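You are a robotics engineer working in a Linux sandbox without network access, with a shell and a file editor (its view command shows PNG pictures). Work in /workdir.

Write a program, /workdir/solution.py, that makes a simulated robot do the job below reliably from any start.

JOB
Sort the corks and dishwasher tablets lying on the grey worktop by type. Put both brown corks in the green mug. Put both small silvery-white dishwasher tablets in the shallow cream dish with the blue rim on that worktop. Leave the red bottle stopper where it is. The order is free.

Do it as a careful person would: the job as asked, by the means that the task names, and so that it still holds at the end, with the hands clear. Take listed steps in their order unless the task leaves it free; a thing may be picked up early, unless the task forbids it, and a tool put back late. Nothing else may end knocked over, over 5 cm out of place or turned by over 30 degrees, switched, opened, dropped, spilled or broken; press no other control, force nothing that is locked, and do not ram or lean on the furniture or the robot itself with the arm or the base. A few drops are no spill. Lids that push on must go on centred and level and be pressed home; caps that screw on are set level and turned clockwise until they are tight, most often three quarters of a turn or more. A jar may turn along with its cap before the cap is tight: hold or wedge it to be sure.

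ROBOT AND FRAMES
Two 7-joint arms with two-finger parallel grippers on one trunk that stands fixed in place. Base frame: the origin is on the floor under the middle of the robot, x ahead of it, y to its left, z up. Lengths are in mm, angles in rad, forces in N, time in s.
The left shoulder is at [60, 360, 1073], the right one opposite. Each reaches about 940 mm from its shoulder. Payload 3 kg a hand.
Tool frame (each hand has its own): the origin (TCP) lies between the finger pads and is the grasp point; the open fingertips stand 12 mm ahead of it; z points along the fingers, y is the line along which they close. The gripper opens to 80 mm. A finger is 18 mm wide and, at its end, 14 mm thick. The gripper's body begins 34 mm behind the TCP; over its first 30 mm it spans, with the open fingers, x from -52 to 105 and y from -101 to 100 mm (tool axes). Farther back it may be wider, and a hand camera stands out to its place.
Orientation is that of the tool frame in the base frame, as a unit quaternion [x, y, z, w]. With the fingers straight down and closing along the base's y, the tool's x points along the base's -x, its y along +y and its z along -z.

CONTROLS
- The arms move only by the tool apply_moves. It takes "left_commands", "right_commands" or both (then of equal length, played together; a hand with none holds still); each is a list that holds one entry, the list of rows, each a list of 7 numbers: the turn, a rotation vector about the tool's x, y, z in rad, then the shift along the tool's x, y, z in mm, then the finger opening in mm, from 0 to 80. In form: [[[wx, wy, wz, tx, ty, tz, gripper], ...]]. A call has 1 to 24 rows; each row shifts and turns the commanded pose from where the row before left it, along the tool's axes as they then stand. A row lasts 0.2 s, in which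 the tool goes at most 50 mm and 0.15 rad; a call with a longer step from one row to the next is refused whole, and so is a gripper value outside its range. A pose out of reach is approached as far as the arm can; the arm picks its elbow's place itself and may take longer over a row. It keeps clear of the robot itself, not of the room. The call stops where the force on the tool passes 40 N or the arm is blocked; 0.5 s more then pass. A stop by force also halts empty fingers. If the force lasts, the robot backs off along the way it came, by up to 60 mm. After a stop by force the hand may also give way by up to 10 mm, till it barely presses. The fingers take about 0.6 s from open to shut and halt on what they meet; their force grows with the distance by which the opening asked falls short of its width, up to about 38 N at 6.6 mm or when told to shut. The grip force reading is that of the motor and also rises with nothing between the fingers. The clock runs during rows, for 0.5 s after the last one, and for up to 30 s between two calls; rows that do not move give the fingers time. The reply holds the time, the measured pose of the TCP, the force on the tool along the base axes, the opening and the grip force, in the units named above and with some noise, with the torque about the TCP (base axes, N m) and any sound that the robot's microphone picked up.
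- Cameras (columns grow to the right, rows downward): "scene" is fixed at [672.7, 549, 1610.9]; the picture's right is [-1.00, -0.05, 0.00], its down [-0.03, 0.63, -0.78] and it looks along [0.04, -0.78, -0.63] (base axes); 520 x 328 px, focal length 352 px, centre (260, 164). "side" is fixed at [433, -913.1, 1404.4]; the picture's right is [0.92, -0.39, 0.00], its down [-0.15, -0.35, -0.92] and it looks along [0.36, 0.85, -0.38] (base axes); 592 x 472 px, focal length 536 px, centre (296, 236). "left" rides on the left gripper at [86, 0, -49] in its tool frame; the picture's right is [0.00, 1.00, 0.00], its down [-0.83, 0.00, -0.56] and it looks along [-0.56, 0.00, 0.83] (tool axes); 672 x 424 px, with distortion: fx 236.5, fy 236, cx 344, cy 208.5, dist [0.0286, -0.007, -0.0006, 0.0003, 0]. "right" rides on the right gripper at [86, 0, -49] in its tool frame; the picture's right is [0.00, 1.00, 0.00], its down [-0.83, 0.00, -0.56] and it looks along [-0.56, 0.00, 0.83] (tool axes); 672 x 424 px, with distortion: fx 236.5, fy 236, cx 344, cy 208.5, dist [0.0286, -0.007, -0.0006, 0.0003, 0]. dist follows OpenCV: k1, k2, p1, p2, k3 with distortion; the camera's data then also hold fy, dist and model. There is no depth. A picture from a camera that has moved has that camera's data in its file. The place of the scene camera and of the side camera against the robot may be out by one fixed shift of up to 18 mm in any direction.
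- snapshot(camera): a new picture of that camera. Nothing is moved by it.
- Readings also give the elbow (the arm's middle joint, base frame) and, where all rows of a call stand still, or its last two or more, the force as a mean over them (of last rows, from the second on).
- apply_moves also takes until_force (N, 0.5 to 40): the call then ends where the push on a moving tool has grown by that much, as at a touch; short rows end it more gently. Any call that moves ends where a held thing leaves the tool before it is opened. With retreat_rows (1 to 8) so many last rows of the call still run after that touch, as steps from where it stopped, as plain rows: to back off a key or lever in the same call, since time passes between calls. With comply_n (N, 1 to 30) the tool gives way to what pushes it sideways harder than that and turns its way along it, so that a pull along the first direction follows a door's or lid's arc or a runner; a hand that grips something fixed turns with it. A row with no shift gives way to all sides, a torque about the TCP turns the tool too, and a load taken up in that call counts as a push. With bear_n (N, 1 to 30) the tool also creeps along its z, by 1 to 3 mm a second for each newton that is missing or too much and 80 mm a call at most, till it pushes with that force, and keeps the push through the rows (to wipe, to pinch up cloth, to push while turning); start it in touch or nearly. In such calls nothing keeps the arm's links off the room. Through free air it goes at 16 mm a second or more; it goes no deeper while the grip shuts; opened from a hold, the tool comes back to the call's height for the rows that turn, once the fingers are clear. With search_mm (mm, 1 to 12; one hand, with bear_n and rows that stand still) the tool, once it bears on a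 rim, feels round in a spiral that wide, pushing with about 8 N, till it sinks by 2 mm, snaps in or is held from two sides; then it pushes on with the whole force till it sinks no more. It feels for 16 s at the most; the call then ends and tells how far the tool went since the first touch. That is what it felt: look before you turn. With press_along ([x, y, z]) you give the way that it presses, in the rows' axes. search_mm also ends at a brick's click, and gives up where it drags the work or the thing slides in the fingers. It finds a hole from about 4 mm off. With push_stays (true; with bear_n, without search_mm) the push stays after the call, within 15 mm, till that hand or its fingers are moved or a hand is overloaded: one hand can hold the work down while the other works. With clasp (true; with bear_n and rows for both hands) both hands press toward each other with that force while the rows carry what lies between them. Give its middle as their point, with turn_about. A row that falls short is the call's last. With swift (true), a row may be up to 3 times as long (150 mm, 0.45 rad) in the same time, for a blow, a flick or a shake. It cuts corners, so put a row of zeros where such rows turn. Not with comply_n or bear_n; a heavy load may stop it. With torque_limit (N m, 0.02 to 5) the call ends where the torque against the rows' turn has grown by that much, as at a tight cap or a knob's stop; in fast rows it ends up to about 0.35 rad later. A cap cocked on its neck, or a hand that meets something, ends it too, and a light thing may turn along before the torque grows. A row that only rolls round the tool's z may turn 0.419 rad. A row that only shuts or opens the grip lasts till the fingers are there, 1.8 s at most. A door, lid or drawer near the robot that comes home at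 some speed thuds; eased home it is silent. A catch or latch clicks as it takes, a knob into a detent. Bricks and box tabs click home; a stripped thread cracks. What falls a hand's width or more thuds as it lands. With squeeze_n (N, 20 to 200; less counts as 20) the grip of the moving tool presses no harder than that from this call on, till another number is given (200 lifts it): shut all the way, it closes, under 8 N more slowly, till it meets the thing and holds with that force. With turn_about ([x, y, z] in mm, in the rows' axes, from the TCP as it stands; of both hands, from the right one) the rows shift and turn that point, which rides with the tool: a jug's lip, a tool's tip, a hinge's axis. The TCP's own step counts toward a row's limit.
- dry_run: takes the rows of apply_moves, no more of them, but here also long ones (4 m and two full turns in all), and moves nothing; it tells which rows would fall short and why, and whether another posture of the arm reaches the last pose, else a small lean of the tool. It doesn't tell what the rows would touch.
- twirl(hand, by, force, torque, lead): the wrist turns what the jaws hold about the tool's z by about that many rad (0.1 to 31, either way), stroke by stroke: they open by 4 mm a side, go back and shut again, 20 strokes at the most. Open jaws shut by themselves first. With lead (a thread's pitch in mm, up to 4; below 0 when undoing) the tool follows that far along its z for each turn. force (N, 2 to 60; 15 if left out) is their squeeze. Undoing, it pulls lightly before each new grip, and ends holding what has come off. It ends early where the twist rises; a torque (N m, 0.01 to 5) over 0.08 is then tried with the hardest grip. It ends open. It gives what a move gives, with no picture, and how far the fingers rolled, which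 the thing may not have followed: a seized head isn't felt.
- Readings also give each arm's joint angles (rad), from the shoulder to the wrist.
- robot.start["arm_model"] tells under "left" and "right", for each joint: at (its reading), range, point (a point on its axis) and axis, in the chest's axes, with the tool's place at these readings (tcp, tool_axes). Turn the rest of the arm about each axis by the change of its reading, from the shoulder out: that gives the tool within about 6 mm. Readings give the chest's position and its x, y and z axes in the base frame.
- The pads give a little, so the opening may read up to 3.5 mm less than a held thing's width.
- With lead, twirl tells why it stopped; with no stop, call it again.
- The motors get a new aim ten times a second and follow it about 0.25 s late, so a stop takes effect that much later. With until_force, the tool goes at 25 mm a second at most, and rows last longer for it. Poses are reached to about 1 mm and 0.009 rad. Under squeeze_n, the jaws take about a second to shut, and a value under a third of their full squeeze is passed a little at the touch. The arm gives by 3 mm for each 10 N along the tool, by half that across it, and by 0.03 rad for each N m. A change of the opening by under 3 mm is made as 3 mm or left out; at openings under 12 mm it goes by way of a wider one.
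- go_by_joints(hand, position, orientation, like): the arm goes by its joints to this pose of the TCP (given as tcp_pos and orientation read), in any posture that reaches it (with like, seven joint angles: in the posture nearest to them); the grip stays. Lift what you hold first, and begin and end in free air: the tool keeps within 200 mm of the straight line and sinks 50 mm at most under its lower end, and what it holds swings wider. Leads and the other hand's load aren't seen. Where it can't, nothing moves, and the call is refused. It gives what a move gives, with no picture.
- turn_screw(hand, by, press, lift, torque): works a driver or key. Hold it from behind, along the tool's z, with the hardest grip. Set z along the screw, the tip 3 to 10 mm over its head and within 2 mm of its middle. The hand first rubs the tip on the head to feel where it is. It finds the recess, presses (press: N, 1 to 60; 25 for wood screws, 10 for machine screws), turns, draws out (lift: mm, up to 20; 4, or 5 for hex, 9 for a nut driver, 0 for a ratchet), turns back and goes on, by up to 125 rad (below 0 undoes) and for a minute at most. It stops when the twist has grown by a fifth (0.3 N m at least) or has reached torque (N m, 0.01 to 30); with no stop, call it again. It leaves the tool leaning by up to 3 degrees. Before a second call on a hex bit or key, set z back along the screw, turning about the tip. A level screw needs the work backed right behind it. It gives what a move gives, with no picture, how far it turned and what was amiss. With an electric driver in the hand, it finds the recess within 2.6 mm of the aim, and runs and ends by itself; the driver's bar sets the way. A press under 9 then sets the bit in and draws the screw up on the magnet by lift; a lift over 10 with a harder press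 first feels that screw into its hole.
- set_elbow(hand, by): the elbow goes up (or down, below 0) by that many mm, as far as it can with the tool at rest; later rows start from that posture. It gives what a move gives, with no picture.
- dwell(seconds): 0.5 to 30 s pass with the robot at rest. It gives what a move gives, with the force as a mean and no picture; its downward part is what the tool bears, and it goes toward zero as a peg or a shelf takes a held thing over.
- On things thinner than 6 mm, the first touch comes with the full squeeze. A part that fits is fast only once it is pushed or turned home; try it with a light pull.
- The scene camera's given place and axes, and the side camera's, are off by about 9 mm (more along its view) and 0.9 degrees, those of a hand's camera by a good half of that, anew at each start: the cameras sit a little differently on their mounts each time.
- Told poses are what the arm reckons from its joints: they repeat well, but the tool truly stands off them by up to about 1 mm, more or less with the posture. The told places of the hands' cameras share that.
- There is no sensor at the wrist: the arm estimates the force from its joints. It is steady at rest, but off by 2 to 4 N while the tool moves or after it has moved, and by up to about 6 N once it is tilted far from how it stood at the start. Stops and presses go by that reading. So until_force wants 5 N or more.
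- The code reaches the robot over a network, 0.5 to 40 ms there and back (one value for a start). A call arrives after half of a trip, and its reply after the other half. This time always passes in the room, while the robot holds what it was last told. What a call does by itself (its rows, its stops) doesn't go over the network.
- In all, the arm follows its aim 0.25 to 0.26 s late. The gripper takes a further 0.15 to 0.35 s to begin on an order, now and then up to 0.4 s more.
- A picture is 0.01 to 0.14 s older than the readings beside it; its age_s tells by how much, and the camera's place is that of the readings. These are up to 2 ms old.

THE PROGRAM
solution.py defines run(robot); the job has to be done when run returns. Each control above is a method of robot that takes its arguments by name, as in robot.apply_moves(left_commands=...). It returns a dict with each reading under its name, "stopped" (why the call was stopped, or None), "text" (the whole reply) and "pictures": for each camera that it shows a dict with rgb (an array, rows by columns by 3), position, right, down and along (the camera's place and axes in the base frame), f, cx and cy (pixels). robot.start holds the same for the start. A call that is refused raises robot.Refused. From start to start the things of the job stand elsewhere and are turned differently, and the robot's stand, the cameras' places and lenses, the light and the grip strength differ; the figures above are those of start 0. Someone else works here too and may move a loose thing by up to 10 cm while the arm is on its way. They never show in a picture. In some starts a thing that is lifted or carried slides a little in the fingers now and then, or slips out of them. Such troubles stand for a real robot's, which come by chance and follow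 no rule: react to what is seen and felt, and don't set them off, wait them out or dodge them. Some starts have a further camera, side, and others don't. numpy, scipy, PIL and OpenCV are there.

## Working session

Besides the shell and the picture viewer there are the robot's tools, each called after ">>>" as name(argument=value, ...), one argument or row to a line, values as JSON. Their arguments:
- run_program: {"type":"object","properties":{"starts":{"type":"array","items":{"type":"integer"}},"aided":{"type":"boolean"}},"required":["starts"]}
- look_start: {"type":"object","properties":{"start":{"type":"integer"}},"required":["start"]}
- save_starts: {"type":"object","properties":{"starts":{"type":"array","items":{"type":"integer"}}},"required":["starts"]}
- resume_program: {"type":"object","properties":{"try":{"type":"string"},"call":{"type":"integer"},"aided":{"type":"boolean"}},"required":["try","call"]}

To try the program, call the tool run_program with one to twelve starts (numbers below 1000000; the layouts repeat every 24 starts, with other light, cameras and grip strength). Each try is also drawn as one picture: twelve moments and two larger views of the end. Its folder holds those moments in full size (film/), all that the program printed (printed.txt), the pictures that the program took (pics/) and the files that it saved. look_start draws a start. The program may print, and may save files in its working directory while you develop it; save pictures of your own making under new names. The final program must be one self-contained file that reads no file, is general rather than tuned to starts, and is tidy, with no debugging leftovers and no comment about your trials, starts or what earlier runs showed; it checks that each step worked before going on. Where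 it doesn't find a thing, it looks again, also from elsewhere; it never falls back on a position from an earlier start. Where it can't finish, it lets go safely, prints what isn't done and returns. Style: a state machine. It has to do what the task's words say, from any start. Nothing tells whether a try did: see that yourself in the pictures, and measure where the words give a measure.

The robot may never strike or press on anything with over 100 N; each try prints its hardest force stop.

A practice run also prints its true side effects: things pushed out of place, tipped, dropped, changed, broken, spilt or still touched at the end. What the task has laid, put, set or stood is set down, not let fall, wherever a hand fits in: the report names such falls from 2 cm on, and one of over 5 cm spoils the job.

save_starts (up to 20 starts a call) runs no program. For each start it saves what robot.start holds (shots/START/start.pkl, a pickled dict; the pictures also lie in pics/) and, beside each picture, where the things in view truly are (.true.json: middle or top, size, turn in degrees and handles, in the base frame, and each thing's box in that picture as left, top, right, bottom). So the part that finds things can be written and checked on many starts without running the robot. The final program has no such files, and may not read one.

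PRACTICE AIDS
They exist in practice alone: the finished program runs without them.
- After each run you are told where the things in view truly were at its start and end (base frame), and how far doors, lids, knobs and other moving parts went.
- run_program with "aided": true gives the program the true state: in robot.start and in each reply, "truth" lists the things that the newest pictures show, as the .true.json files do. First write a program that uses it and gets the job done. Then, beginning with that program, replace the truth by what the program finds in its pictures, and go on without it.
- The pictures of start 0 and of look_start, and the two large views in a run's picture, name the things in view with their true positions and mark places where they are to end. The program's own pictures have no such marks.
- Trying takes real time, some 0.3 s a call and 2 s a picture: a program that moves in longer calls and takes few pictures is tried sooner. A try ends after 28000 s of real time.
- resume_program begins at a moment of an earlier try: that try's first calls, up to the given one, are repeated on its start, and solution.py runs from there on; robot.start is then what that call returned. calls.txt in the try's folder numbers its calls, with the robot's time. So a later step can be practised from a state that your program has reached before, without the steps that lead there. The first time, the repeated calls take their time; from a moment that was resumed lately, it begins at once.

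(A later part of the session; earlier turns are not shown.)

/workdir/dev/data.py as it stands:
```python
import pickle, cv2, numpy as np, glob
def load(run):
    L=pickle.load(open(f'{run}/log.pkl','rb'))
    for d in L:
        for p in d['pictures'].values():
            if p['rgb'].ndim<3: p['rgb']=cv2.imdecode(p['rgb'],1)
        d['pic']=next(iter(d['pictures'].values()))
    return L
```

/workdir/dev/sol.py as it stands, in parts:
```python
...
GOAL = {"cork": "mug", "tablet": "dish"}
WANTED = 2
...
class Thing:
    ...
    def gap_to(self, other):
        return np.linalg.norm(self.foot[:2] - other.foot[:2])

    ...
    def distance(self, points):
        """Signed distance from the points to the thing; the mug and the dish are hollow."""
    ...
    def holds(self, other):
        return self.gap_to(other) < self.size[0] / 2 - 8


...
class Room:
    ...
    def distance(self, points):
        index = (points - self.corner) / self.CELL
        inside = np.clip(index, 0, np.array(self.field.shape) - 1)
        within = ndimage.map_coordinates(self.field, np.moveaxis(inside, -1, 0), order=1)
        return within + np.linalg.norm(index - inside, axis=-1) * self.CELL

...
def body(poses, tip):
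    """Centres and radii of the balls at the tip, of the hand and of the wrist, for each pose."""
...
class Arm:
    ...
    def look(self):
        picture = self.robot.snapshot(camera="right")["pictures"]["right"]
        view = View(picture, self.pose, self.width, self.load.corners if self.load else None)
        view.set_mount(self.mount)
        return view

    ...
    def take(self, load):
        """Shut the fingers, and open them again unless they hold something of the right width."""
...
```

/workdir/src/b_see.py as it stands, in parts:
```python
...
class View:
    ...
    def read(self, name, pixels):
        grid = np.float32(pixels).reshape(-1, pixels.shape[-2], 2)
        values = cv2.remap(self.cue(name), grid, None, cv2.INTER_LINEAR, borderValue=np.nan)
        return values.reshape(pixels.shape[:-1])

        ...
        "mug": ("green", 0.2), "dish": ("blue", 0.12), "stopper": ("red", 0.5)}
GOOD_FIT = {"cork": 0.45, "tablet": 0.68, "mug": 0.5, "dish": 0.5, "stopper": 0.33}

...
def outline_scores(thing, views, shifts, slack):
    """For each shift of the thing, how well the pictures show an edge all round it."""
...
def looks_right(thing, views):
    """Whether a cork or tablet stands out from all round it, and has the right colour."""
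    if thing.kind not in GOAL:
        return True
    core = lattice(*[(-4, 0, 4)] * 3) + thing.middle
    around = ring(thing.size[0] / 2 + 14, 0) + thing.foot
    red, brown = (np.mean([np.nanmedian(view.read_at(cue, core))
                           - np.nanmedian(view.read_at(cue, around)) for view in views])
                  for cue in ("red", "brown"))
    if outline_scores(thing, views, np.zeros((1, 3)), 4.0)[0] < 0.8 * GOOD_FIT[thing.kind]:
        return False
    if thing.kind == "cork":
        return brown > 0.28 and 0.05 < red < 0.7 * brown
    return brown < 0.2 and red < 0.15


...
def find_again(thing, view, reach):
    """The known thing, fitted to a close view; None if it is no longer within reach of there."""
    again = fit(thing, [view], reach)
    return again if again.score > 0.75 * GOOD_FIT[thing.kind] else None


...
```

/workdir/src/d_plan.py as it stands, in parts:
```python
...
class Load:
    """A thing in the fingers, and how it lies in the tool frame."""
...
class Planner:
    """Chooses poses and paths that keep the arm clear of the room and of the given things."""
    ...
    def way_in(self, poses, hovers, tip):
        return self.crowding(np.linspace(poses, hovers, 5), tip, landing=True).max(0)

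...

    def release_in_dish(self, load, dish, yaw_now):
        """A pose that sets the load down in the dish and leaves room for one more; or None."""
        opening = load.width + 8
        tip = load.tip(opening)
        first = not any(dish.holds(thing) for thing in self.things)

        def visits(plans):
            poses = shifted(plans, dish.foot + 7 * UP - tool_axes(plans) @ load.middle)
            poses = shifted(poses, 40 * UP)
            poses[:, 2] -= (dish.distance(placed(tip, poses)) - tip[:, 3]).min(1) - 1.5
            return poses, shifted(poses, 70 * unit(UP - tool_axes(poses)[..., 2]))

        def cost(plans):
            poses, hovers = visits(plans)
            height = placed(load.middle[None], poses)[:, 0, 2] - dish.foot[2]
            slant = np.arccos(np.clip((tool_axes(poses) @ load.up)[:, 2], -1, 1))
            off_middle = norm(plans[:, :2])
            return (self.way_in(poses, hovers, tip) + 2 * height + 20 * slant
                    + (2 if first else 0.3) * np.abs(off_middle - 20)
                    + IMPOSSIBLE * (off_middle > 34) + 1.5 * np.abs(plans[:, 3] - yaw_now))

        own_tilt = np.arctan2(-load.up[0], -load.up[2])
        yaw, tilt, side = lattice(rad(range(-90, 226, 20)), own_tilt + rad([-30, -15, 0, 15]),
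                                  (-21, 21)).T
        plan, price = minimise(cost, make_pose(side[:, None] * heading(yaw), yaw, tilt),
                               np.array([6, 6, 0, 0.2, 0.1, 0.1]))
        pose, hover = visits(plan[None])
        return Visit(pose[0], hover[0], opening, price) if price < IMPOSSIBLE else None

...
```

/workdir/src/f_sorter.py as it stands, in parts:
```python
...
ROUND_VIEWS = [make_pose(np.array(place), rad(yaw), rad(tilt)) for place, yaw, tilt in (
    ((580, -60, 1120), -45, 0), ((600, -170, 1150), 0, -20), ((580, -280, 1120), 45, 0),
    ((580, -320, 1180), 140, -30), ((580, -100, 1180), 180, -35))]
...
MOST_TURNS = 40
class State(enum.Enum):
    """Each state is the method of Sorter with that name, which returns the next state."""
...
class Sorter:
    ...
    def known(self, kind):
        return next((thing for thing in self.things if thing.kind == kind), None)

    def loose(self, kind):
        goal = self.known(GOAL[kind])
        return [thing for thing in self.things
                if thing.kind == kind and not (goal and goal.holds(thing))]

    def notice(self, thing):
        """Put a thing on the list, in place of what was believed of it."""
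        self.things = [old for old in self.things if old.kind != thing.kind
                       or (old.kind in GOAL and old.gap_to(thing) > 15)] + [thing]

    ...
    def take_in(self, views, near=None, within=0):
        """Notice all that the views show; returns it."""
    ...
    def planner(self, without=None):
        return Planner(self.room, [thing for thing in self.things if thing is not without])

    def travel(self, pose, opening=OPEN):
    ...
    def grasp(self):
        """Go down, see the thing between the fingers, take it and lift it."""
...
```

```bash
cd /workdir && cat src/e_arm.py src/f_sorter.py src/z_hook.py dev/build.sh
```

```text
# ------------------------------------------------------------------------------------ moving

class Hindered(Exception):
    """A move could not be made as planned."""


class Slipped(Exception):
    """The load has left the fingers."""


def rows_to(start, end, opening, step):
    """One call's rows of a straight move, with a rest at the end, and whether they get there."""
    turn = abs(end[3] - start[3]) + norm(end[4:] - start[4:])
    count = int(max(norm(end[:3] - start[:3]) / step, turn / 0.12)) + 1
    poses = np.r_[np.linspace(start, end, count + 1), [end]][:25]
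    axes = tool_axes(poses)
    back = np.swapaxes(axes[:-1], 1, 2)
    turns = Rotation.from_matrix(back @ axes[1:]).as_rotvec()
    shifts = (back @ np.diff(poses[:, :3], axis=0)[..., None])[..., 0]
    return np.c_[turns, shifts, np.full(len(turns), opening)].tolist(), count <= 24


def read_pose(reply, hand, near_yaw):
    axes = Rotation.from_quat(reply[hand + "_orientation"]).as_matrix()
    return pose_of(reply[hand + "_tcp_pos"], axes, near_yaw)


class Arm:
    """The right arm, with its fingers and its camera."""
    SQUEEZE = 25.0
    TOUCH = 7.0

    def __init__(self, robot):
        self.robot, self.mount = robot, np.zeros(6)
        self.pose = read_pose(robot.start, "right", 0.8)
        self.opening = self.width = OPEN
        self.load = None

    def tip(self, opening=0.0):
        """The balls of the load and of the fingers, at their present or a wider opening."""
        return self.load.tip(self.width) if self.load else fingers(max(self.width, opening))

    def look(self):
        picture = self.robot.snapshot(camera="right")["pictures"]["right"]
        view = View(picture, self.pose, self.width, self.load.corners if self.load else None)
        view.set_mount(self.mount)
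        return view

    def play(self, rows, near_yaw, **options):
        reply = self.robot.apply_moves(right_commands=[rows], **options)
        self.pose, self.width = read_pose(reply, "right", near_yaw), reply["right_width"]
        return reply["stopped"]

    def set_fingers(self, opening):
        self.opening = float(opening)
        self.play([[0.0] * 6 + [self.opening]] * 4, self.pose[3], squeeze_n=self.SQUEEZE)

    def try_move(self, target, step=30.0, **options):
        """Go straight to the pose, or as far as it goes; returns the distance that is left."""
        for _ in range(4):
            rows, last = rows_to(self.pose, target, self.opening, step)
            midway = self.pose[3] + np.clip(target[3] - self.pose[3], -3, 3) / 2
            stopped = self.play(rows, midway, **options)
            if self.load and stopped:
                self.set_fingers(0)
            if self.load and self.width < self.load.width - 9:
                self.load = None
                raise Slipped
            if last or stopped:
                break
        return distance_between(self.pose, target)

    def move(self, target, step=30.0):
        """Go straight to the pose; where that fails, go back."""
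        start = self.pose
        if distance_between(start, target) > 4 and self.try_move(target, step) > 10:
            self.try_move(start, step)
            raise Hindered("the arm did not arrive")

    def feel_to(self, target):
        """Go slowly to the pose, ending at a touch; returns the distance that is left."""
        return self.try_move(target, 4.0, until_force=self.TOUCH)

    def take(self, load):
        """Shut the fingers, and open them again unless they hold something of the right width."""
        opening = self.opening
        self.set_fingers(0)
        if -5 < self.width - load.width < 9:
            self.load = load
        else:
            self.set_fingers(opening)

    def let_go(self, opening):
        opening = min(max(opening, self.width + 7), OPEN)
        self.load = None
        self.set_fingers(opening)
        if self.width < opening - 4:
            self.set_fingers(opening)


def park_left_arm(robot):
    start, end = read_pose(robot.start, "left", 0.0), make_pose(np.array([420, 380, 1250]), 0, 0)
    robot.apply_moves(left_commands=[rows_to(start, end, OPEN, 35.0)[0]])


# ------------------------------------------------------------------------- the state machine

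# Poses close to the robot: a sweep for the stereo depth, and views from other sides.
SWEEP = [make_pose(np.array([540, y, 1220]), 0, rad(18)) for y in range(-440, 121, 80)]
ROUND_VIEWS = [make_pose(np.array(place), rad(yaw), rad(tilt)) for place, yaw, tilt in (
    ((580, -60, 1120), -45, 0), ((600, -170, 1150), 0, -20), ((580, -280, 1120), 45, 0),
    ((580, -320, 1180), 140, -30), ((580, -100, 1180), 180, -35))]
REST = make_pose(np.array([520, -250, 1200]), rad(90), 0)
MOST_TURNS = 40


class State(enum.Enum):
    """Each state is the method of Sorter with that name, which returns the next state."""
    SURVEY = "survey"
    CHOOSE = "choose"
    APPROACH = "approach"
    GRASP = "grasp"
    CARRY = "carry"
    RELEASE = "release"
    CHECK = "check"
    SEARCH = "search"
    PUT_BACK = "put_back"
    REVIEW = "review"
    RETIRE = "retire"
    END = "end"


class Sorter:
    def __init__(self, robot):
        self.robot, self.arm, self.room = robot, Arm(robot), None
        self.things = []                    # all that is known to stand on the worktop
        self.sorted = dict.fromkeys(GOAL, 0)
        self.last_seen = {}                 # for each kind, where one went missing
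        self.hopeless = set()
        self.failed_grasps = []
        self.target = self.pick = self.sought = None
        self.turns = 0

    def run(self):
        state = State.SURVEY
        while state is not State.END:
            try:
                state = getattr(self, state.value)()
            except Slipped:
                print(f"The {self.target.kind} slipped out of the fingers.")
                self.sought = self.target.kind
                self.last_seen[self.sought] = self.arm.pose[:3]
                state = State.SEARCH
            except (Hindered, self.robot.Refused) as trouble:
                print(f"Trouble in step {state.value}: {trouble}")
                state = self.after_trouble(state)
        for kind, count in self.sorted.items():
            if count < WANTED:
                print(f"Not done: {WANTED - count} {kind}(s) not seen in the {GOAL[kind]}.")

    def after_trouble(self, state):
        self.turns += 1
        if state is State.RETIRE or self.room is None:
            return State.END
        if self.arm.load:
            return State.RETIRE if state is State.PUT_BACK else State.PUT_BACK
        return State.CHOOSE

    # What is known.

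    def known(self, kind):
        return next((thing for thing in self.things if thing.kind == kind), None)

    def loose(self, kind):
        goal = self.known(GOAL[kind])
        return [thing for thing in self.things
                if thing.kind == kind and not (goal and goal.holds(thing))]

    def notice(self, thing):
        """Put a thing on the list, in place of what was believed of it."""
        self.things = [old for old in self.things if old.kind != thing.kind
                       or (old.kind in GOAL and old.gap_to(thing) > 15)] + [thing]

    def forget(self, thing):
        self.things = [old for old in self.things if old is not thing]
        self.last_seen[thing.kind] = thing.foot

    def take_in(self, views, near=None, within=0):
        """Notice all that the views show; returns it."""
        seen = []
        for kind in SIZES:
            seen += find(kind, views, self.room, near, within)[:WANTED if kind in GOAL else 1]
        for thing in seen:
            self.notice(thing)
        return seen

    def planner(self, without=None):
        return Planner(self.room, [thing for thing in self.things if thing is not without])

    def travel(self, pose, opening=OPEN):
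        arm = self.arm
        path = self.planner().path(arm.pose, pose, arm.tip(opening), bool(arm.load))
        if path is None:
            raise Hindered("no clear path")
        if not arm.load:
            arm.opening = float(opening)
        for stop in path:
            arm.move(stop)
        if not arm.load and abs(arm.width - opening) > 4:
            arm.set_fingers(opening)

    def plan_release(self):
        load, goal = self.arm.load, self.known(GOAL[self.target.kind])
        if goal.kind == "mug":
            return self.planner(goal).release_in_mug(load, goal)
        return self.planner(goal).release_in_dish(load, goal, self.arm.pose[3])

    # The states.

    def survey(self):
        """Calibrate the camera, map the room and find the things."""
        park_left_arm(self.robot)
        views = []
        for pose in SWEEP + ROUND_VIEWS:
            self.arm.move(pose, 40.0)
            views.append(self.arm.look())
        self.arm.mount = calibrate(views)
        for view in views:
            view.set_mount(self.arm.mount)
        self.room = Room([DepthMap(*views[i:i + 2]) for i in range(len(SWEEP) - 1)])
        seen = self.take_in(views)
        # The feet of flat things tell the worktop's height more finely than the stereo does.
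        feet = [thing.foot[2] for thing in seen if thing.kind in ("tablet", "dish")]
        self.room.level = np.median(feet + [self.room.level])
        for thing in seen:
            if thing.top > self.room.level + Room.LOWEST - 5 and thing.kind not in GOAL:
                self.room.leave_out(thing)
        return State.CHOOSE

    def choose(self):
        """Choose the thing that is easiest to take, or what to look for."""
        self.turns += 1
        kinds = [kind for kind in GOAL if self.sorted[kind] < WANTED and kind not in self.hopeless]
        if self.turns > MOST_TURNS:
            return State.RETIRE
        if not kinds:
            return State.REVIEW
        options = [(self.planner(thing).grasp(thing, self.arm.pose[3], self.failed_grasps), thing)
                   for kind in kinds if self.known(GOAL[kind]) for thing in self.loose(kind)]
        options = [option for option in options if option[0]]
        if not options:
            self.sought = kinds[0] if self.known(GOAL[kinds[0]]) else GOAL[kinds[0]]
            return State.SEARCH
        self.pick, self.target = min(options, key=lambda option: option[0].cost)
        return State.APPROACH

    def approach(self):
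        """Go over the thing and see whether it is still there."""
        self.travel(self.pick.hover, self.pick.opening)
        expected = self.target
        self.forget(expected)
        self.take_in([self.arm.look()], expected.foot, 130)
        self.target = next((thing for thing in self.loose(expected.kind)
                            if thing.gap_to(expected) < 10), None)
        return State.GRASP if self.target else State.CHOOSE

    def grasp(self):
        """Go down, see the thing between the fingers, take it and lift it."""
        arm, target = self.arm, self.target
        self.pick = self.planner(target).grasp(target, arm.pose[3], self.failed_grasps)
        if self.pick is None:
            return State.CHOOSE
        self.failed_grasps.append(self.pick.pose)
        self.travel(self.pick.hover, self.pick.opening)
        if arm.feel_to(self.pick.pose) < 6:
            seen = find_again(target, arm.look(), 8)
            if seen and seen.gap_to(target) < 6:
                arm.take(Load(seen, arm.pose))
        if arm.load:
            self.failed_grasps.pop()
            self.forget(target)
        arm.move(self.pick.hover, 15.0)
        return State.CARRY if arm.load else State.CHOOSE

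    def carry(self):
        """Take the load over its goal and see whether that is still there."""
        self.turns += 1
        place = self.plan_release()
        if place is None or self.turns > MOST_TURNS:
            self.hopeless.add(self.target.kind)
            return State.PUT_BACK
        self.travel(place.hover)
        expected = self.known(GOAL[self.target.kind])
        goal = find_again(expected, self.arm.look(), 14)
        if goal is None:
            self.forget(expected)
            self.sought = expected.kind
            return State.SEARCH
        self.notice(goal)
        return State.RELEASE if goal.gap_to(expected) < 8 else State.CARRY

    def release(self):
        """Lower the load into its goal and let go."""
        arm, place = self.arm, self.plan_release()
        if place is None:
            return State.CARRY
        self.travel(place.hover)
        if arm.feel_to(place.pose) < (5 if self.target.kind == "cork" else 16):
            arm.let_go(place.opening)
        arm.move(place.hover, 15.0)
        return State.CARRY if arm.load else State.CHECK

    def check(self):
        """Count what lies in the goal, from elsewhere too if the last thing does not show."""
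        kind = self.target.kind
        self.arm.set_fingers(OPEN)
        count = self.count_sorted(kind)
        if count <= self.sorted[kind]:
            self.last_seen[kind] = self.known(GOAL[kind]).foot
            pose = self.planner().lookout(self.last_seen[kind], self.arm.pose[3])
            if pose is not None:
                self.travel(pose)
                count = max(count, self.count_sorted(kind))
        self.sorted[kind] += count > self.sorted[kind]
        return State.CHOOSE

    def count_sorted(self, kind):
        view, goal = self.arm.look(), self.known(GOAL[kind])
        goal = find_again(goal, view, 14)
        if goal is None:
            return 0
        self.notice(goal)
        if kind == "cork":
            return corks_in(goal, view)
        tablets = list(filter(goal.holds, find(kind, [view], self.room, goal.foot, 60)))
        self.things = [thing for thing in self.things
                       if thing.kind != kind or not goal.holds(thing)] + tablets
        return len(tablets)

    def search(self):
        """Look for what is missing: where it was last, round about there, then all over."""
        arm, kind, level = self.arm, self.sought, self.room.level
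        spots = lattice((self.room.edge + 110, self.room.edge + 330), (-350, -100, 120), (level,))
        if kind in self.last_seen:
            last = np.r_[self.last_seen[kind][:2], level]
            spots = [last] + sorted(spots, key=lambda spot: norm(spot - last))
        for spot in spots:
            pose = self.planner().lookout(spot, arm.pose[3])
            if pose is None:
                continue
            self.travel(pose)
            self.take_in([arm.look()], spot, 250)
            if arm.load and self.known(kind):
                return State.CARRY
            if not arm.load and (self.loose(kind) if kind in GOAL else self.known(kind)):
                return State.CHOOSE
        self.hopeless.update(item for item, goal in GOAL.items() if kind in (item, goal))
        return State.PUT_BACK if arm.load else State.CHOOSE

    def put_back(self):
        """Set the load down where it was taken."""
        self.travel(self.pick.hover)
        self.arm.feel_to(self.pick.pose)
        self.arm.let_go(self.pick.opening)
        self.notice(self.target)
        self.arm.move(self.pick.hover, 15.0)
        return State.CHOOSE

    def review(self):
        """Look over the whole worktop for a cork or tablet that is not in its place."""
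        views = []
        for pose in ROUND_VIEWS[:1:-1]:
            self.travel(pose)
            views.append(self.arm.look())
        self.things = [thing for thing in self.things if thing.kind not in GOAL]
        self.take_in(views)
        again = [kind for kind in GOAL if self.loose(kind) and kind not in self.hopeless]
        for kind in again:
            self.sorted[kind] = WANTED - len(self.loose(kind))
        return State.CHOOSE if again else State.RETIRE

    def retire(self):
        self.travel(REST)
        return State.END


def run(robot):
    Sorter(robot).run()


# ===== development hook (not in the final file) =====
import pickle, time, traceback
_T, _S = [], []
def _p(*a): _T.append(' '.join(map(str, a)))
np.set_printoptions(precision=1, suppress=True, linewidth=220)
def _show(p): return np.r_[p[:3], np.degrees(p[3:])].round().astype(int)
def _th(t): return f"{t.kind}{t.foot}/{np.degrees(t.yaw):.0f}/h{t.size[2]}/{t.score:.2f}"
class _Spy:
    def __init__(s, r):
        s.r, s.start, s.Refused, s.last, s.log, s.calls, s.tag, s.S = r, r.start, r.Refused, r.start, [], [], '', None
    def apply_moves(s, **k):
        s.last = o = s.r.apply_moves(**k)
        s.calls.append((s.tag, k, {a: b for a, b in o.items() if a != 'pictures'}))
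        h = 'right' if 'right_commands' in k else 'left'
        _p(f"    #{len(s.calls)+len(s.log)} t={o['time']} n={len(k[h+'_commands'][0])}", _show(read_pose(o, h, 1.0)), 'w', o[h+'_width'], o[h+'_grip_force'], 'F', o[h+'_ft_force'], 'elb', o[h+'_elbow'], 'STOP ' + str(o['stopped']) + ' | ' + o['text'][-300:].replace('\n', ' ') if o['stopped'] else '', {a: b for a, b in o.items() if 'sound' in a or 'heard' in a} or '')
        return o
    def snapshot(s, **k):
        o = s.r.snapshot(**k)
        d = dict(o); d['pictures'] = {a: dict(b) for a, b in o['pictures'].items()}
        for p in d['pictures'].values(): p['rgb'] = cv2.imencode('.png', np.asarray(p['rgb']))[1]
        a = s.S.arm
        d.update(tag=s.tag, state={x: y for x, y in s.last.items() if x != 'pictures'}, mount=a.mount, load=a.load.corners if a.load else None, level=s.S.room.level if s.S.room else None, things=[(t.kind, t.size, t.foot, t.yaw) for t in s.S.things])
        s.log.append(d); _p('    snap', len(s.log) - 1)
        return o
def run(robot):
    spy = _Spy(robot); S = spy.S = Sorter(spy)
    def wrap(name):
        f = getattr(S, name)
        def g():
            spy.tag = name; t = time.process_time(); _p('>>', name); _S.append(name[:3].upper() if name in ('search', 'put_back') else name[:2])
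            r = f()
            _p('  ->', r.name, f'cpu {time.process_time()-t:.1f}', S.sorted, *([_th(t) for t in S.things] if name not in ('choose', 'release', 'grasp') else []), ('target ' + _th(S.target) + f' pick {_show(S.pick.pose)} {S.pick.cost:.0f}') if name in ('choose', 'grasp') and S.target and S.pick else '', f'level {S.room.level:.1f} edge {S.room.edge:.0f} mount {S.arm.mount*[1,1,1,57,57,57]}' if name == 'survey' else '')
            return r
        setattr(S, name, g)
    for st in State:
        if st is not State.END: wrap(st.value)
    try: S.run()
    except Exception: print(traceback.format_exc())
    print(' '.join(_S)); open('trace.txt', 'w').write('\n'.join(_T))
    pickle.dump(spy.log, open('log.pkl', 'wb')); pickle.dump(spy.calls, open('calls.pkl', 'wb'))
#!/bin/bash
cd /workdir; cat src/[a-y]_*.py > dev/sol.py
if [ "$1" = hook ]; then cat dev/sol.py src/z_hook.py > solution.py; fi
if [ "$1" = final ]; then cp dev/sol.py solution.py; fi
```

```bash
cd /workdir && cp -r src src_v1 && python - <<'E'
import re
def sub(f, a, b):
    s=open(f).read(); assert s.count(a)==1, (f, a, s.count(a)); open(f,'w').write(s.replace(a,b))
sub('src/b_see.py','GOOD_FIT = {"cork": 0.45, "tablet": 0.68,','GOOD_FIT = {"cork": 0.52, "tablet": 0.76,')
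sub('src/b_see.py','''    if outline_scores(thing, views, np.zeros((1, 3)), 4.0)[0] < 0.8 * GOOD_FIT[thing.kind]:
        return False
    if thing.kind == "cork":
        return brown > 0.28 and 0.05 < red < 0.7 * brown
    return brown < 0.2 and red < 0.15''','''    if outline_scores(thing, views, np.zeros((1, 3)), 4.0)[0] < 0.55:
        return False
    if thing.kind == "cork":
        return brown > 0.28 and 0.05 < red < 0.7 * brown
    return brown < 0.18 and red < 0.12''')
sub('src/b_see.py','again.score > 0.75 * GOOD_FIT[thing.kind]','again.score > 0.8 * GOOD_FIT[thing.kind]')
sub('src/d_plan.py','''    def release_in_dish(self, load, dish, yaw_now):
        """A pose that sets the load down in the dish and leaves room for one more; or None."""
        opening = load.width + 8
        tip = load.tip(opening)
        first = not any(dish.holds(thing) for thing in self.things)
''','''    def release_in_dish(self, load, dish, contents, yaw_now):
        """A pose that sets the load down in the dish, with room for two; or None."""
        opening = load.width + 8
        tip = load.tip(opening)
''')
sub('src/d_plan.py','''            return (self.way_in(poses, hovers, tip) + 2 * height + 20 * slant
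                    + (2 if first else 0.3) * np.abs(off_middle - 20)
''','''            centres, radii = body(np.linspace(poses, hovers, 8), tip)
            squeeze = sum(np.maximum(5 + radii - thing.distance(centres), 0).max((0, 2))
                          for thing in contents)
            return (self.way_in(poses, hovers, tip) + 2 * height + 60 * slant + 4 * squeeze ** 2
                    + (0.3 if contents else 2) * np.abs(off_middle - 20)
''')
sub('src/f_sorter.py','''    def planner(self, without=None):
        return Planner(self.room, [thing for thing in self.things if thing is not without])
''','''    def planner(self, *without):
        return Planner(self.room, [thing for thing in self.things if thing not in without])

    def grasps(self, kind):
        """For each loose thing of this kind that can be taken, the way to take it and the thing."""
        options = [(self.planner(thing).grasp(thing, self.arm.pose[3], self.failed_grasps), thing)
                   for thing in self.loose(kind)]
        return [(pick, thing) for pick, thing in options if pick]
''')
sub('src/f_sorter.py','''        return self.planner(goal).release_in_dish(load, goal, self.arm.pose[3])
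''','''        contents = [thing for thing in self.things if thing is not goal and goal.holds(thing)]
        return self.planner(goal, *contents).release_in_dish(load, goal, contents, self.arm.pose[3])
''')
sub('src/f_sorter.py','''        kinds = [kind for kind in GOAL if self.sorted[kind] < WANTED and kind not in self.hopeless]
        if self.turns > MOST_TURNS:
            return State.RETIRE
        if not kinds:
            return State.REVIEW
        options = [(self.planner(thing).grasp(thing, self.arm.pose[3], self.failed_grasps), thing)
                   for kind in kinds if self.known(GOAL[kind]) for thing in self.loose(kind)]
        options = [option for option in options if option[0]]
        if not options:
            self.sought = kinds[0] if self.known(GOAL[kinds[0]]) else GOAL[kinds[0]]
            return State.SEARCH
        self.pick, self.target = min(options, key=lambda option: option[0].cost)
        return State.APPROACH
''','''        if self.turns > MOST_TURNS:
            return State.RETIRE
        kinds = [kind for kind in GOAL if kind not in self.hopeless]
        options = [option for kind in kinds if self.known(GOAL[kind])
                   for option in self.grasps(kind)]
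        if options:
            self.pick, self.target = min(options, key=lambda option: option[0].cost)
            return State.APPROACH
        for kind in kinds:
            if self.sorted[kind] < WANTED:
                self.sought = kind if self.known(GOAL[kind]) else GOAL[kind]
                return State.SEARCH
        return State.RETIRE if self.reviewed else State.REVIEW
''')
sub('src/f_sorter.py','''        self.turns = 0
''','''        self.turns = 0
        self.reviewed = False
''')
sub('src/f_sorter.py','''        for thing in seen:
            self.notice(thing)
        return seen
''','''        for thing in seen:
            old = self.known(thing.kind)
            if thing.kind in GOAL or old is None or old.gap_to(thing) > 15:
                self.notice(thing)
        return seen
''')
sub('src/f_sorter.py','''            seen = find_again(target, arm.look(), 8)
            if seen and seen.gap_to(target) < 6:
                arm.take(Load(seen, arm.pose))
''','''            arm.take(Load(target, arm.pose))
''')
sub('src/f_sorter.py','''"""Go down, see the thing between the fingers, take it and lift it."""''','''"""Go down, take the thing and lift it."""''')
sub('src/f_sorter.py','''            if not arm.load and (self.loose(kind) if kind in GOAL else self.known(kind)):''','''            if not arm.load and (self.grasps(kind) if kind in GOAL else self.known(kind)):''')
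sub('src/f_sorter.py','''        views = []
        for pose in ROUND_VIEWS[:1:-1]:
            self.travel(pose)
            views.append(self.arm.look())
        self.things = [thing for thing in self.things if thing.kind not in GOAL]
        self.take_in(views)
        again = [kind for kind in GOAL if self.loose(kind) and kind not in self.hopeless]
        for kind in again:
            self.sorted[kind] = WANTED - len(self.loose(kind))
        return State.CHOOSE if again else State.RETIRE
''','''        self.reviewed = True
        views = []
        for pose in ROUND_VIEWS[:1:-1]:
            self.travel(pose)
            views.append(self.arm.look())
        self.take_in(views)
        return State.CHOOSE
''')
sub('src/f_sorter.py','''        self.sorted[kind] += count > self.sorted[kind]
''','''        self.sorted[kind] = min(count, self.sorted[kind] + 1)
''')
E
bash dev/build.sh hook; python -c "import solution"; cat dev/common.py | head -80
```

```text
import sys; sys.path.insert(0,'dev')
from data import *; from sol import *; from mont import mont
import os, time
np.set_printoptions(precision=1,suppress=True,linewidth=200)
def mkview(d):
    st=d['state']; pose=pose_of(np.array(st['right_tcp_pos']),Rotation.from_quat(st['right_orientation']).as_matrix(),.8)
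    return View(d['pic'],pose,st['right_width'])
def getviews(run,ncal=10):
    L=load(run); V=[mkview(d) for d in L]; f=run+'/cal2.npy'
    if not os.path.exists(f): np.save(f,calibrate(V[:ncal]))
    m=np.load(f)
    for v in V: v.set_mount(m)
    return L,V
NAMES={'cork':'cork','dishwasher detergent tablet':'tablet','mug':'mug','dishwasher tablet dish':'dish'}
def truths(T):
    out=[]
    for t in T:
        k=NAMES.get(t['name'])
        if not k: continue
        c=np.array(t['centre'],float); y=np.radians(t['yaw'])
        if k=='mug': c[:2]-=19.5*heading(y)[:2]
        if k=='cork': y+=np.pi/2
        out.append(Thing(k,SIZES[k][0],c-[0,0,SIZES[k][0][2]/2-(.5 if k=='tablet' else -.5 if k in('dish','mug') else 0)],y))
    return out
def draw(v,things,col=(0,0,255),sc=2,im=None,mask=True):
    if im is None:
        im=cv2.resize(v.rgb[...,::-1],None,fx=sc,fy=sc,interpolation=cv2.INTER_CUBIC)
        if mask:
            cs,_=cv2.findContours(cv2.resize(1-v.clear,None,fx=sc,fy=sc),cv2.RETR_LIST,cv2.CHAIN_APPROX_SIMPLE); cv2.drawContours(im,cs,-1,(255,255,0),1)
    for t in things:
        p,n=outline(t,v); px=(v.project(p)[0]+.5)*sc-.5
        for q in px: cv2.circle(im,tuple(np.int32(np.round(q))),1,col,-1)
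    return im
def logview(d,m=None):
    st=d['state']; pose=pose_of(np.array(st['right_tcp_pos']),Rotation.from_quat(st['right_orientation']).as_matrix(),.8)
    v=View(d['pic'],pose,st['right_width'],d['load']); v.set_mount(d['mount'] if m is None else m); return v
def runviews(run):
    L=load(run); m=L[-1]['mount']; return L,[logview(d,m) for d in L]
def crop(im,c,r):
    im=cv2.copyMakeBorder(im,r,r,r,r,0); x,y=np.clip(np.int32(c),0,[im.shape[1]-2*r,im.shape[0]-2*r]); return im[y:y+2*r,x:x+2*r]
```

>>> run_program(
  starts=[29,31,32,35,37,41],
)

```text
start 29: the program ran to its end; ended at 185 s after 93 calls; force stops 0; side effects: none; picture: runs/009_start29/film.png
truly, at the start (base frame, mm): cork middle [638.0, -150.0, 902.0], turned -90.0 degrees; mug middle [956.0, -373.0, 942.0], turned -70.0 degrees; cork middle [728.0, -330.0, 902.0], turned -90.0 degrees; dishwasher detergent tablet middle [739.0, -111.0, 897.0], turned 151.0 degrees; dishwasher tablet dish middle [664.0, 70.0, 902.0], turned 128.0 degrees; dishwasher detergent tablet middle [656.0, -245.0, 897.0], turned 82.0 degrees; bottle stopper middle [925.0, -250.0, 909.0], turned -90.0 degrees; tea towel middle [796.0, -507.0, 1126.0], its own corners [[759.0, -553.0, 891.0], [701.0, -553.0, 951.0], [793.0, -503.0, 1495.0], [761.0, -441.0, 1111.0]], 8% lying open
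truly, at the end (base frame, mm): cork middle [950.0, -366.0, 912.0], turned -112.0 degrees; mug middle [956.0, -373.0, 942.0], turned -70.0 degrees; cork middle [957.0, -341.0, 912.0], turned -117.0 degrees; dishwasher detergent tablet middle [669.0, 93.0, 904.0], turned -95.0 degrees; dishwasher tablet dish middle [664.0, 70.0, 902.0], turned 128.0 degrees; dishwasher detergent tablet middle [661.0, 52.0, 901.0], turned 79.0 degrees; bottle stopper middle [925.0, -250.0, 909.0], turned -90.0 degrees; tea towel middle [796.0, -507.0, 1126.0], its own corners [[759.0, -553.0, 891.0], [701.0, -553.0, 951.0], [793.0, -503.0, 1495.0], [761.0, -441.0, 1111.0]], 8% lying open; kitchen roll middle [850.0, -165.0, 1002.0], turned -90.0 degrees
truly, parts that move: lamp button slides from 0 (shut) to 4 (open) mm: -0 at the start, -0 to -0 on the way, -0 at the end; cutlery drawer slides from 0 (shut) to 359 (open) mm: 0 at the start, 0 to 0 on the way, 0 at the end; utensil drawer slides from 0 (shut) to 359 (open) mm: 0 at the start, 0 to 0 on the way, 0 at the end; oven temperature dial turns from 0 (shut) to 260 (open) degrees: 0 at the start, 0 to 0 on the way, 0 at the end
su ch ap gr ca re ch ch ap gr ca re ch ch ap gr ca re ch ch ap gr ca re ch ch re ch re

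start 31: the program ran to its end; ended at 203 s after 100 calls; force stops 0; side effects: none; picture: runs/009_start31/film.png
truly, at the start (base frame, mm): cork middle [638.0, -200.0, 902.0], turned -90.0 degrees; mug middle [956.0, -423.0, 942.0], turned -70.0 degrees; cork middle [728.0, -380.0, 902.0], turned -90.0 degrees; dishwasher detergent tablet middle [666.0, -148.0, 897.0], turned 113.0 degrees; dishwasher tablet dish middle [695.0, 3.0, 902.0], turned -145.0 degrees; dishwasher detergent tablet middle [763.0, -333.0, 897.0], turned 81.0 degrees; bottle stopper middle [934.0, -298.0, 909.0], turned 37.0 degrees
truly, at the end (base frame, mm): cork middle [957.0, -413.0, 912.0], turned -101.0 degrees; mug middle [956.0, -423.0, 942.0], turned -70.0 degrees; cork middle [956.0, -389.0, 917.0], turned -122.0 degrees; dishwasher detergent tablet middle [686.0, 20.0, 901.0], turned 117.0 degrees; dishwasher tablet dish middle [695.0, 3.0, 902.0], turned -145.0 degrees; dishwasher detergent tablet middle [700.0, -14.0, 901.0], turned 109.0 degrees; bottle stopper middle [934.0, -298.0, 909.0], turned 37.0 degrees; kitchen roll middle [850.0, -215.0, 1002.0], turned -90.0 degrees; tea towel middle [796.0, -557.0, 1126.0], its own corners [[759.0, -603.0, 891.0], [701.0, -603.0, 951.0], [793.0, -553.0, 1495.0], [761.0, -491.0, 1111.0]], 8% lying open
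truly, parts that move: lamp button slides from 0 (shut) to 4 (open) mm: -0 at the start, -0 to -0 on the way, -0 at the end; cutlery drawer slides from 0 (shut) to 359 (open) mm: 0 at the start, 0 to 0 on the way, 0 at the end; utensil drawer slides from 0 (shut) to 359 (open) mm: 0 at the start, 0 to 0 on the way, 0 at the end; oven temperature dial turns from 0 (shut) to 260 (open) degrees: 0 at the start, 0 to 0 on the way, 0 at the end
su ch ap gr ca re ch ch ap gr ca re ch ch ap gr ca re ch ch ap gr ca re ch ch re ch re

start 32: the program ran to its end; ended at 187 s after 96 calls; force stops 0; side effects: none; picture: runs/009_start32/film.png
truly, at the start (base frame, mm): cork middle [638.0, -200.0, 902.0], turned -90.0 degrees; mug middle [956.0, -423.0, 942.0], turned -70.0 degrees; cork middle [728.0, -380.0, 902.0], turned -90.0 degrees; dishwasher detergent tablet middle [657.0, -97.0, 897.0], turned 110.0 degrees; dishwasher tablet dish middle [685.0, 33.0, 902.0], turned -44.0 degrees; dishwasher detergent tablet middle [691.0, -254.0, 897.0], turned 96.0 degrees; bottle stopper middle [934.0, -297.0, 909.0], turned 61.0 degrees; tea towel middle [796.0, -557.0, 1126.0], its own corners [[759.0, -603.0, 891.0], [701.0, -603.0, 951.0], [793.0, -553.0, 1495.0], [761.0, -491.0, 1111.0]], 8% lying open
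truly, at the end (base frame, mm): cork middle [961.0, -399.0, 912.0], turned -121.0 degrees; mug middle [956.0, -423.0, 942.0], turned -70.0 degrees; cork middle [951.0, -423.0, 920.0], turned -59.0 degrees; dishwasher detergent tablet middle [677.0, 50.0, 901.0], turned 109.0 degrees; dishwasher tablet dish middle [685.0, 33.0, 902.0], turned -44.0 degrees; dishwasher detergent tablet middle [702.0, 25.0, 901.0], turned 71.0 degrees; bottle stopper middle [934.0, -297.0, 909.0], turned 61.0 degrees; kitchen roll middle [850.0, -215.0, 1002.0], turned -90.0 degrees; tea towel middle [796.0, -557.0, 1126.0], its own corners [[759.0, -603.0, 891.0], [701.0, -603.0, 951.0], [793.0, -553.0, 1495.0], [761.0, -491.0, 1111.0]], 8% lying open
truly, parts that move: lamp button slides from 0 (shut) to 4 (open) mm: -0 at the start, -0 to -0 on the way, -0 at the end; cutlery drawer slides from 0 (shut) to 359 (open) mm: 0 at the start, 0 to 0 on the way, 0 at the end; utensil drawer slides from 0 (shut) to 359 (open) mm: 0 at the start, 0 to 0 on the way, 0 at the end; oven temperature dial turns from 0 (shut) to 260 (open) degrees: 0 at the start, 0 to 0 on the way, 0 at the end
su ch ap gr ca re ch ch ap gr ca re ch ch ap gr ca re ch ch ap gr ca re ch ch re ch re

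start 35: the program ran to its end; ended at 211 s after 106 calls; force stops 0; side effects: none; picture: runs/009_start35/film.png
truly, at the start (base frame, mm): cork middle [638.0, -200.0, 902.0], turned -90.0 degrees; mug middle [956.0, -423.0, 942.0], turned -70.0 degrees; cork middle [728.0, -380.0, 902.0], turned -90.0 degrees; dishwasher detergent tablet middle [746.0, -75.0, 897.0], turned -164.0 degrees; dishwasher tablet dish middle [730.0, 20.0, 902.0], turned -90.0 degrees; dishwasher detergent tablet middle [753.0, -309.0, 897.0], turned 157.0 degrees; bottle stopper middle [925.0, -300.0, 909.0], turned -90.0 degrees; tea towel middle [796.0, -557.0, 1126.0], its own corners [[759.0, -603.0, 891.0], [701.0, -603.0, 951.0], [793.0, -553.0, 1495.0], [761.0, -491.0, 1111.0]], 8% lying open; kitchen roll middle [850.0, -215.0, 1002.0], turned -90.0 degrees
truly, at the end (base frame, mm): cork middle [956.0, -414.0, 912.0], turned -107.0 degrees; mug middle [956.0, -423.0, 942.0], turned -70.0 degrees; cork middle [955.0, -389.0, 912.0], turned 72.0 degrees; dishwasher detergent tablet middle [746.0, 29.0, 901.0], turned 118.0 degrees; dishwasher tablet dish middle [730.0, 20.0, 902.0], turned -90.0 degrees; dishwasher detergent tablet middle [715.0, 5.0, 901.0], turned 135.0 degrees; bottle stopper middle [925.0, -300.0, 909.0], turned -90.0 degrees; kitchen roll middle [850.0, -215.0, 1002.0], turned -90.0 degrees; tea towel middle [796.0, -557.0, 1126.0], its own corners [[759.0, -603.0, 891.0], [701.0, -603.0, 951.0], [793.0, -553.0, 1495.0], [761.0, -491.0, 1111.0]], 8% lying open
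truly, parts that move: lamp button slides from 0 (shut) to 4 (open) mm: -0 at the start, -0 to -0 on the way, -0 at the end; cutlery drawer slides from 0 (shut) to 359 (open) mm: 0 at the start, 0 to 0 on the way, 0 at the end; utensil drawer slides from 0 (shut) to 359 (open) mm: 0 at the start, 0 to 0 on the way, 0 at the end; oven temperature dial turns from 0 (shut) to 260 (open) degrees: 0 at the start, 0 to 0 on the way, 0 at the end
su ch ap gr ca re ch ch ap gr ca re ch ch ap gr ca re ch ch ap gr ca re ch ch re ch re

start 37: the program ran to its end; ended at 218 s after 104 calls; force stops 0; side effects: none; picture: runs/009_start37/film.png
truly, at the start (base frame, mm): cork middle [638.0, -150.0, 902.0], turned -90.0 degrees; mug middle [956.0, -373.0, 942.0], turned -70.0 degrees; cork middle [728.0, -330.0, 902.0], turned -90.0 degrees; dishwasher detergent tablet middle [761.0, -99.0, 897.0], turned 141.0 degrees; dishwasher tablet dish middle [713.0, 93.0, 902.0], turned 19.0 degrees; dishwasher detergent tablet middle [764.0, -211.0, 897.0], turned -75.0 degrees; bottle stopper middle [920.0, -264.0, 909.0], turned 87.0 degrees; battery table lamp middle [909.0, 75.0, 1036.0], turned -90.0 degrees; tea towel middle [796.0, -507.0, 1126.0], its own corners [[759.0, -553.0, 891.0], [701.0, -553.0, 951.0], [793.0, -503.0, 1495.0], [761.0, -441.0, 1111.0]], 8% lying open
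truly, at the end (base frame, mm): cork middle [960.0, -351.0, 912.0], turned -106.0 degrees; mug middle [956.0, -373.0, 942.0], turned -70.0 degrees; cork middle [950.0, -372.0, 920.0], turned -67.0 degrees; dishwasher detergent tablet middle [697.0, 105.0, 901.0], turned 145.0 degrees; dishwasher tablet dish middle [713.0, 93.0, 902.0], turned 19.0 degrees; dishwasher detergent tablet middle [730.0, 91.0, 901.0], turned -105.0 degrees; bottle stopper middle [920.0, -264.0, 909.0], turned 87.0 degrees; tea towel middle [796.0, -507.0, 1126.0], its own corners [[759.0, -553.0, 891.0], [701.0, -553.0, 951.0], [793.0, -503.0, 1495.0], [761.0, -441.0, 1111.0]], 8% lying open; kitchen roll middle [850.0, -165.0, 1002.0], turned -90.0 degrees
truly, parts that move: lamp button slides from 0 (shut) to 4 (open) mm: -0 at the start, -0 to -0 on the way, -0 at the end; cutlery drawer slides from 0 (shut) to 359 (open) mm: 0 at the start, 0 to 0 on the way, 0 at the end; utensil drawer slides from 0 (shut) to 359 (open) mm: 0 at the start, 0 to 0 on the way, 0 at the end; oven temperature dial turns from 0 (shut) to 260 (open) degrees: 0 at the start, 0 to 0 on the way, 0 at the end
su ch ap gr ca re ch ch ap gr ca re ch ch ap gr ca re ch ch ap gr ca re ch ch re ch re

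start 41: the program ran to its end; ended at 197 s after 98 calls; force stops 0; side effects: none; picture: runs/009_start41/film.png
truly, at the start (base frame, mm): cork middle [638.0, -150.0, 902.0], turned -90.0 degrees; mug middle [956.0, -373.0, 942.0], turned -70.0 degrees; cork middle [728.0, -330.0, 902.0], turned -90.0 degrees; dishwasher detergent tablet middle [793.0, -91.0, 897.0], turned -34.0 degrees; dishwasher tablet dish middle [683.0, 71.0, 902.0], turned 86.0 degrees; dishwasher detergent tablet middle [714.0, -276.0, 897.0], turned 172.0 degrees; bottle stopper middle [925.0, -250.0, 909.0], turned -90.0 degrees; tea towel middle [796.0, -507.0, 1126.0], its own corners [[759.0, -553.0, 891.0], [701.0, -553.0, 951.0], [793.0, -503.0, 1495.0], [761.0, -441.0, 1111.0]], 8% lying open; battery table lamp middle [909.0, 75.0, 1036.0], turned -90.0 degrees
truly, at the end (base frame, mm): cork middle [958.0, -363.0, 912.0], turned -98.0 degrees; mug middle [956.0, -373.0, 942.0], turned -70.0 degrees; cork middle [955.0, -339.0, 917.0], turned -153.0 degrees; dishwasher detergent tablet middle [683.0, 86.0, 901.0], turned 87.0 degrees; dishwasher tablet dish middle [683.0, 71.0, 902.0], turned 86.0 degrees; dishwasher detergent tablet middle [681.0, 51.0, 901.0], turned 177.0 degrees; bottle stopper middle [925.0, -250.0, 909.0], turned -90.0 degrees; tea towel middle [796.0, -507.0, 1126.0], its own corners [[759.0, -553.0, 891.0], [701.0, -553.0, 951.0], [793.0, -503.0, 1495.0], [761.0, -441.0, 1111.0]], 8% lying open; kitchen roll middle [850.0, -165.0, 1002.0], turned -90.0 degrees
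truly, parts that move: lamp button slides from 0 (shut) to 4 (open) mm: -0 at the start, -0 to -0 on the way, -0 at the end; cutlery drawer slides from 0 (shut) to 359 (open) mm: 0 at the start, 0 to 0 on the way, 0 at the end; utensil drawer slides from 0 (shut) to 359 (open) mm: 0 at the start, 0 to 0 on the way, 0 at the end; oven temperature dial turns from 0 (shut) to 260 (open) degrees: 0 at the start, 0 to 0 on the way, 0 at the end
su ch ap gr ca re ch ch ap gr ca re ch ch ap gr ca re ch ch ap gr ca re ch ch re ch re
```

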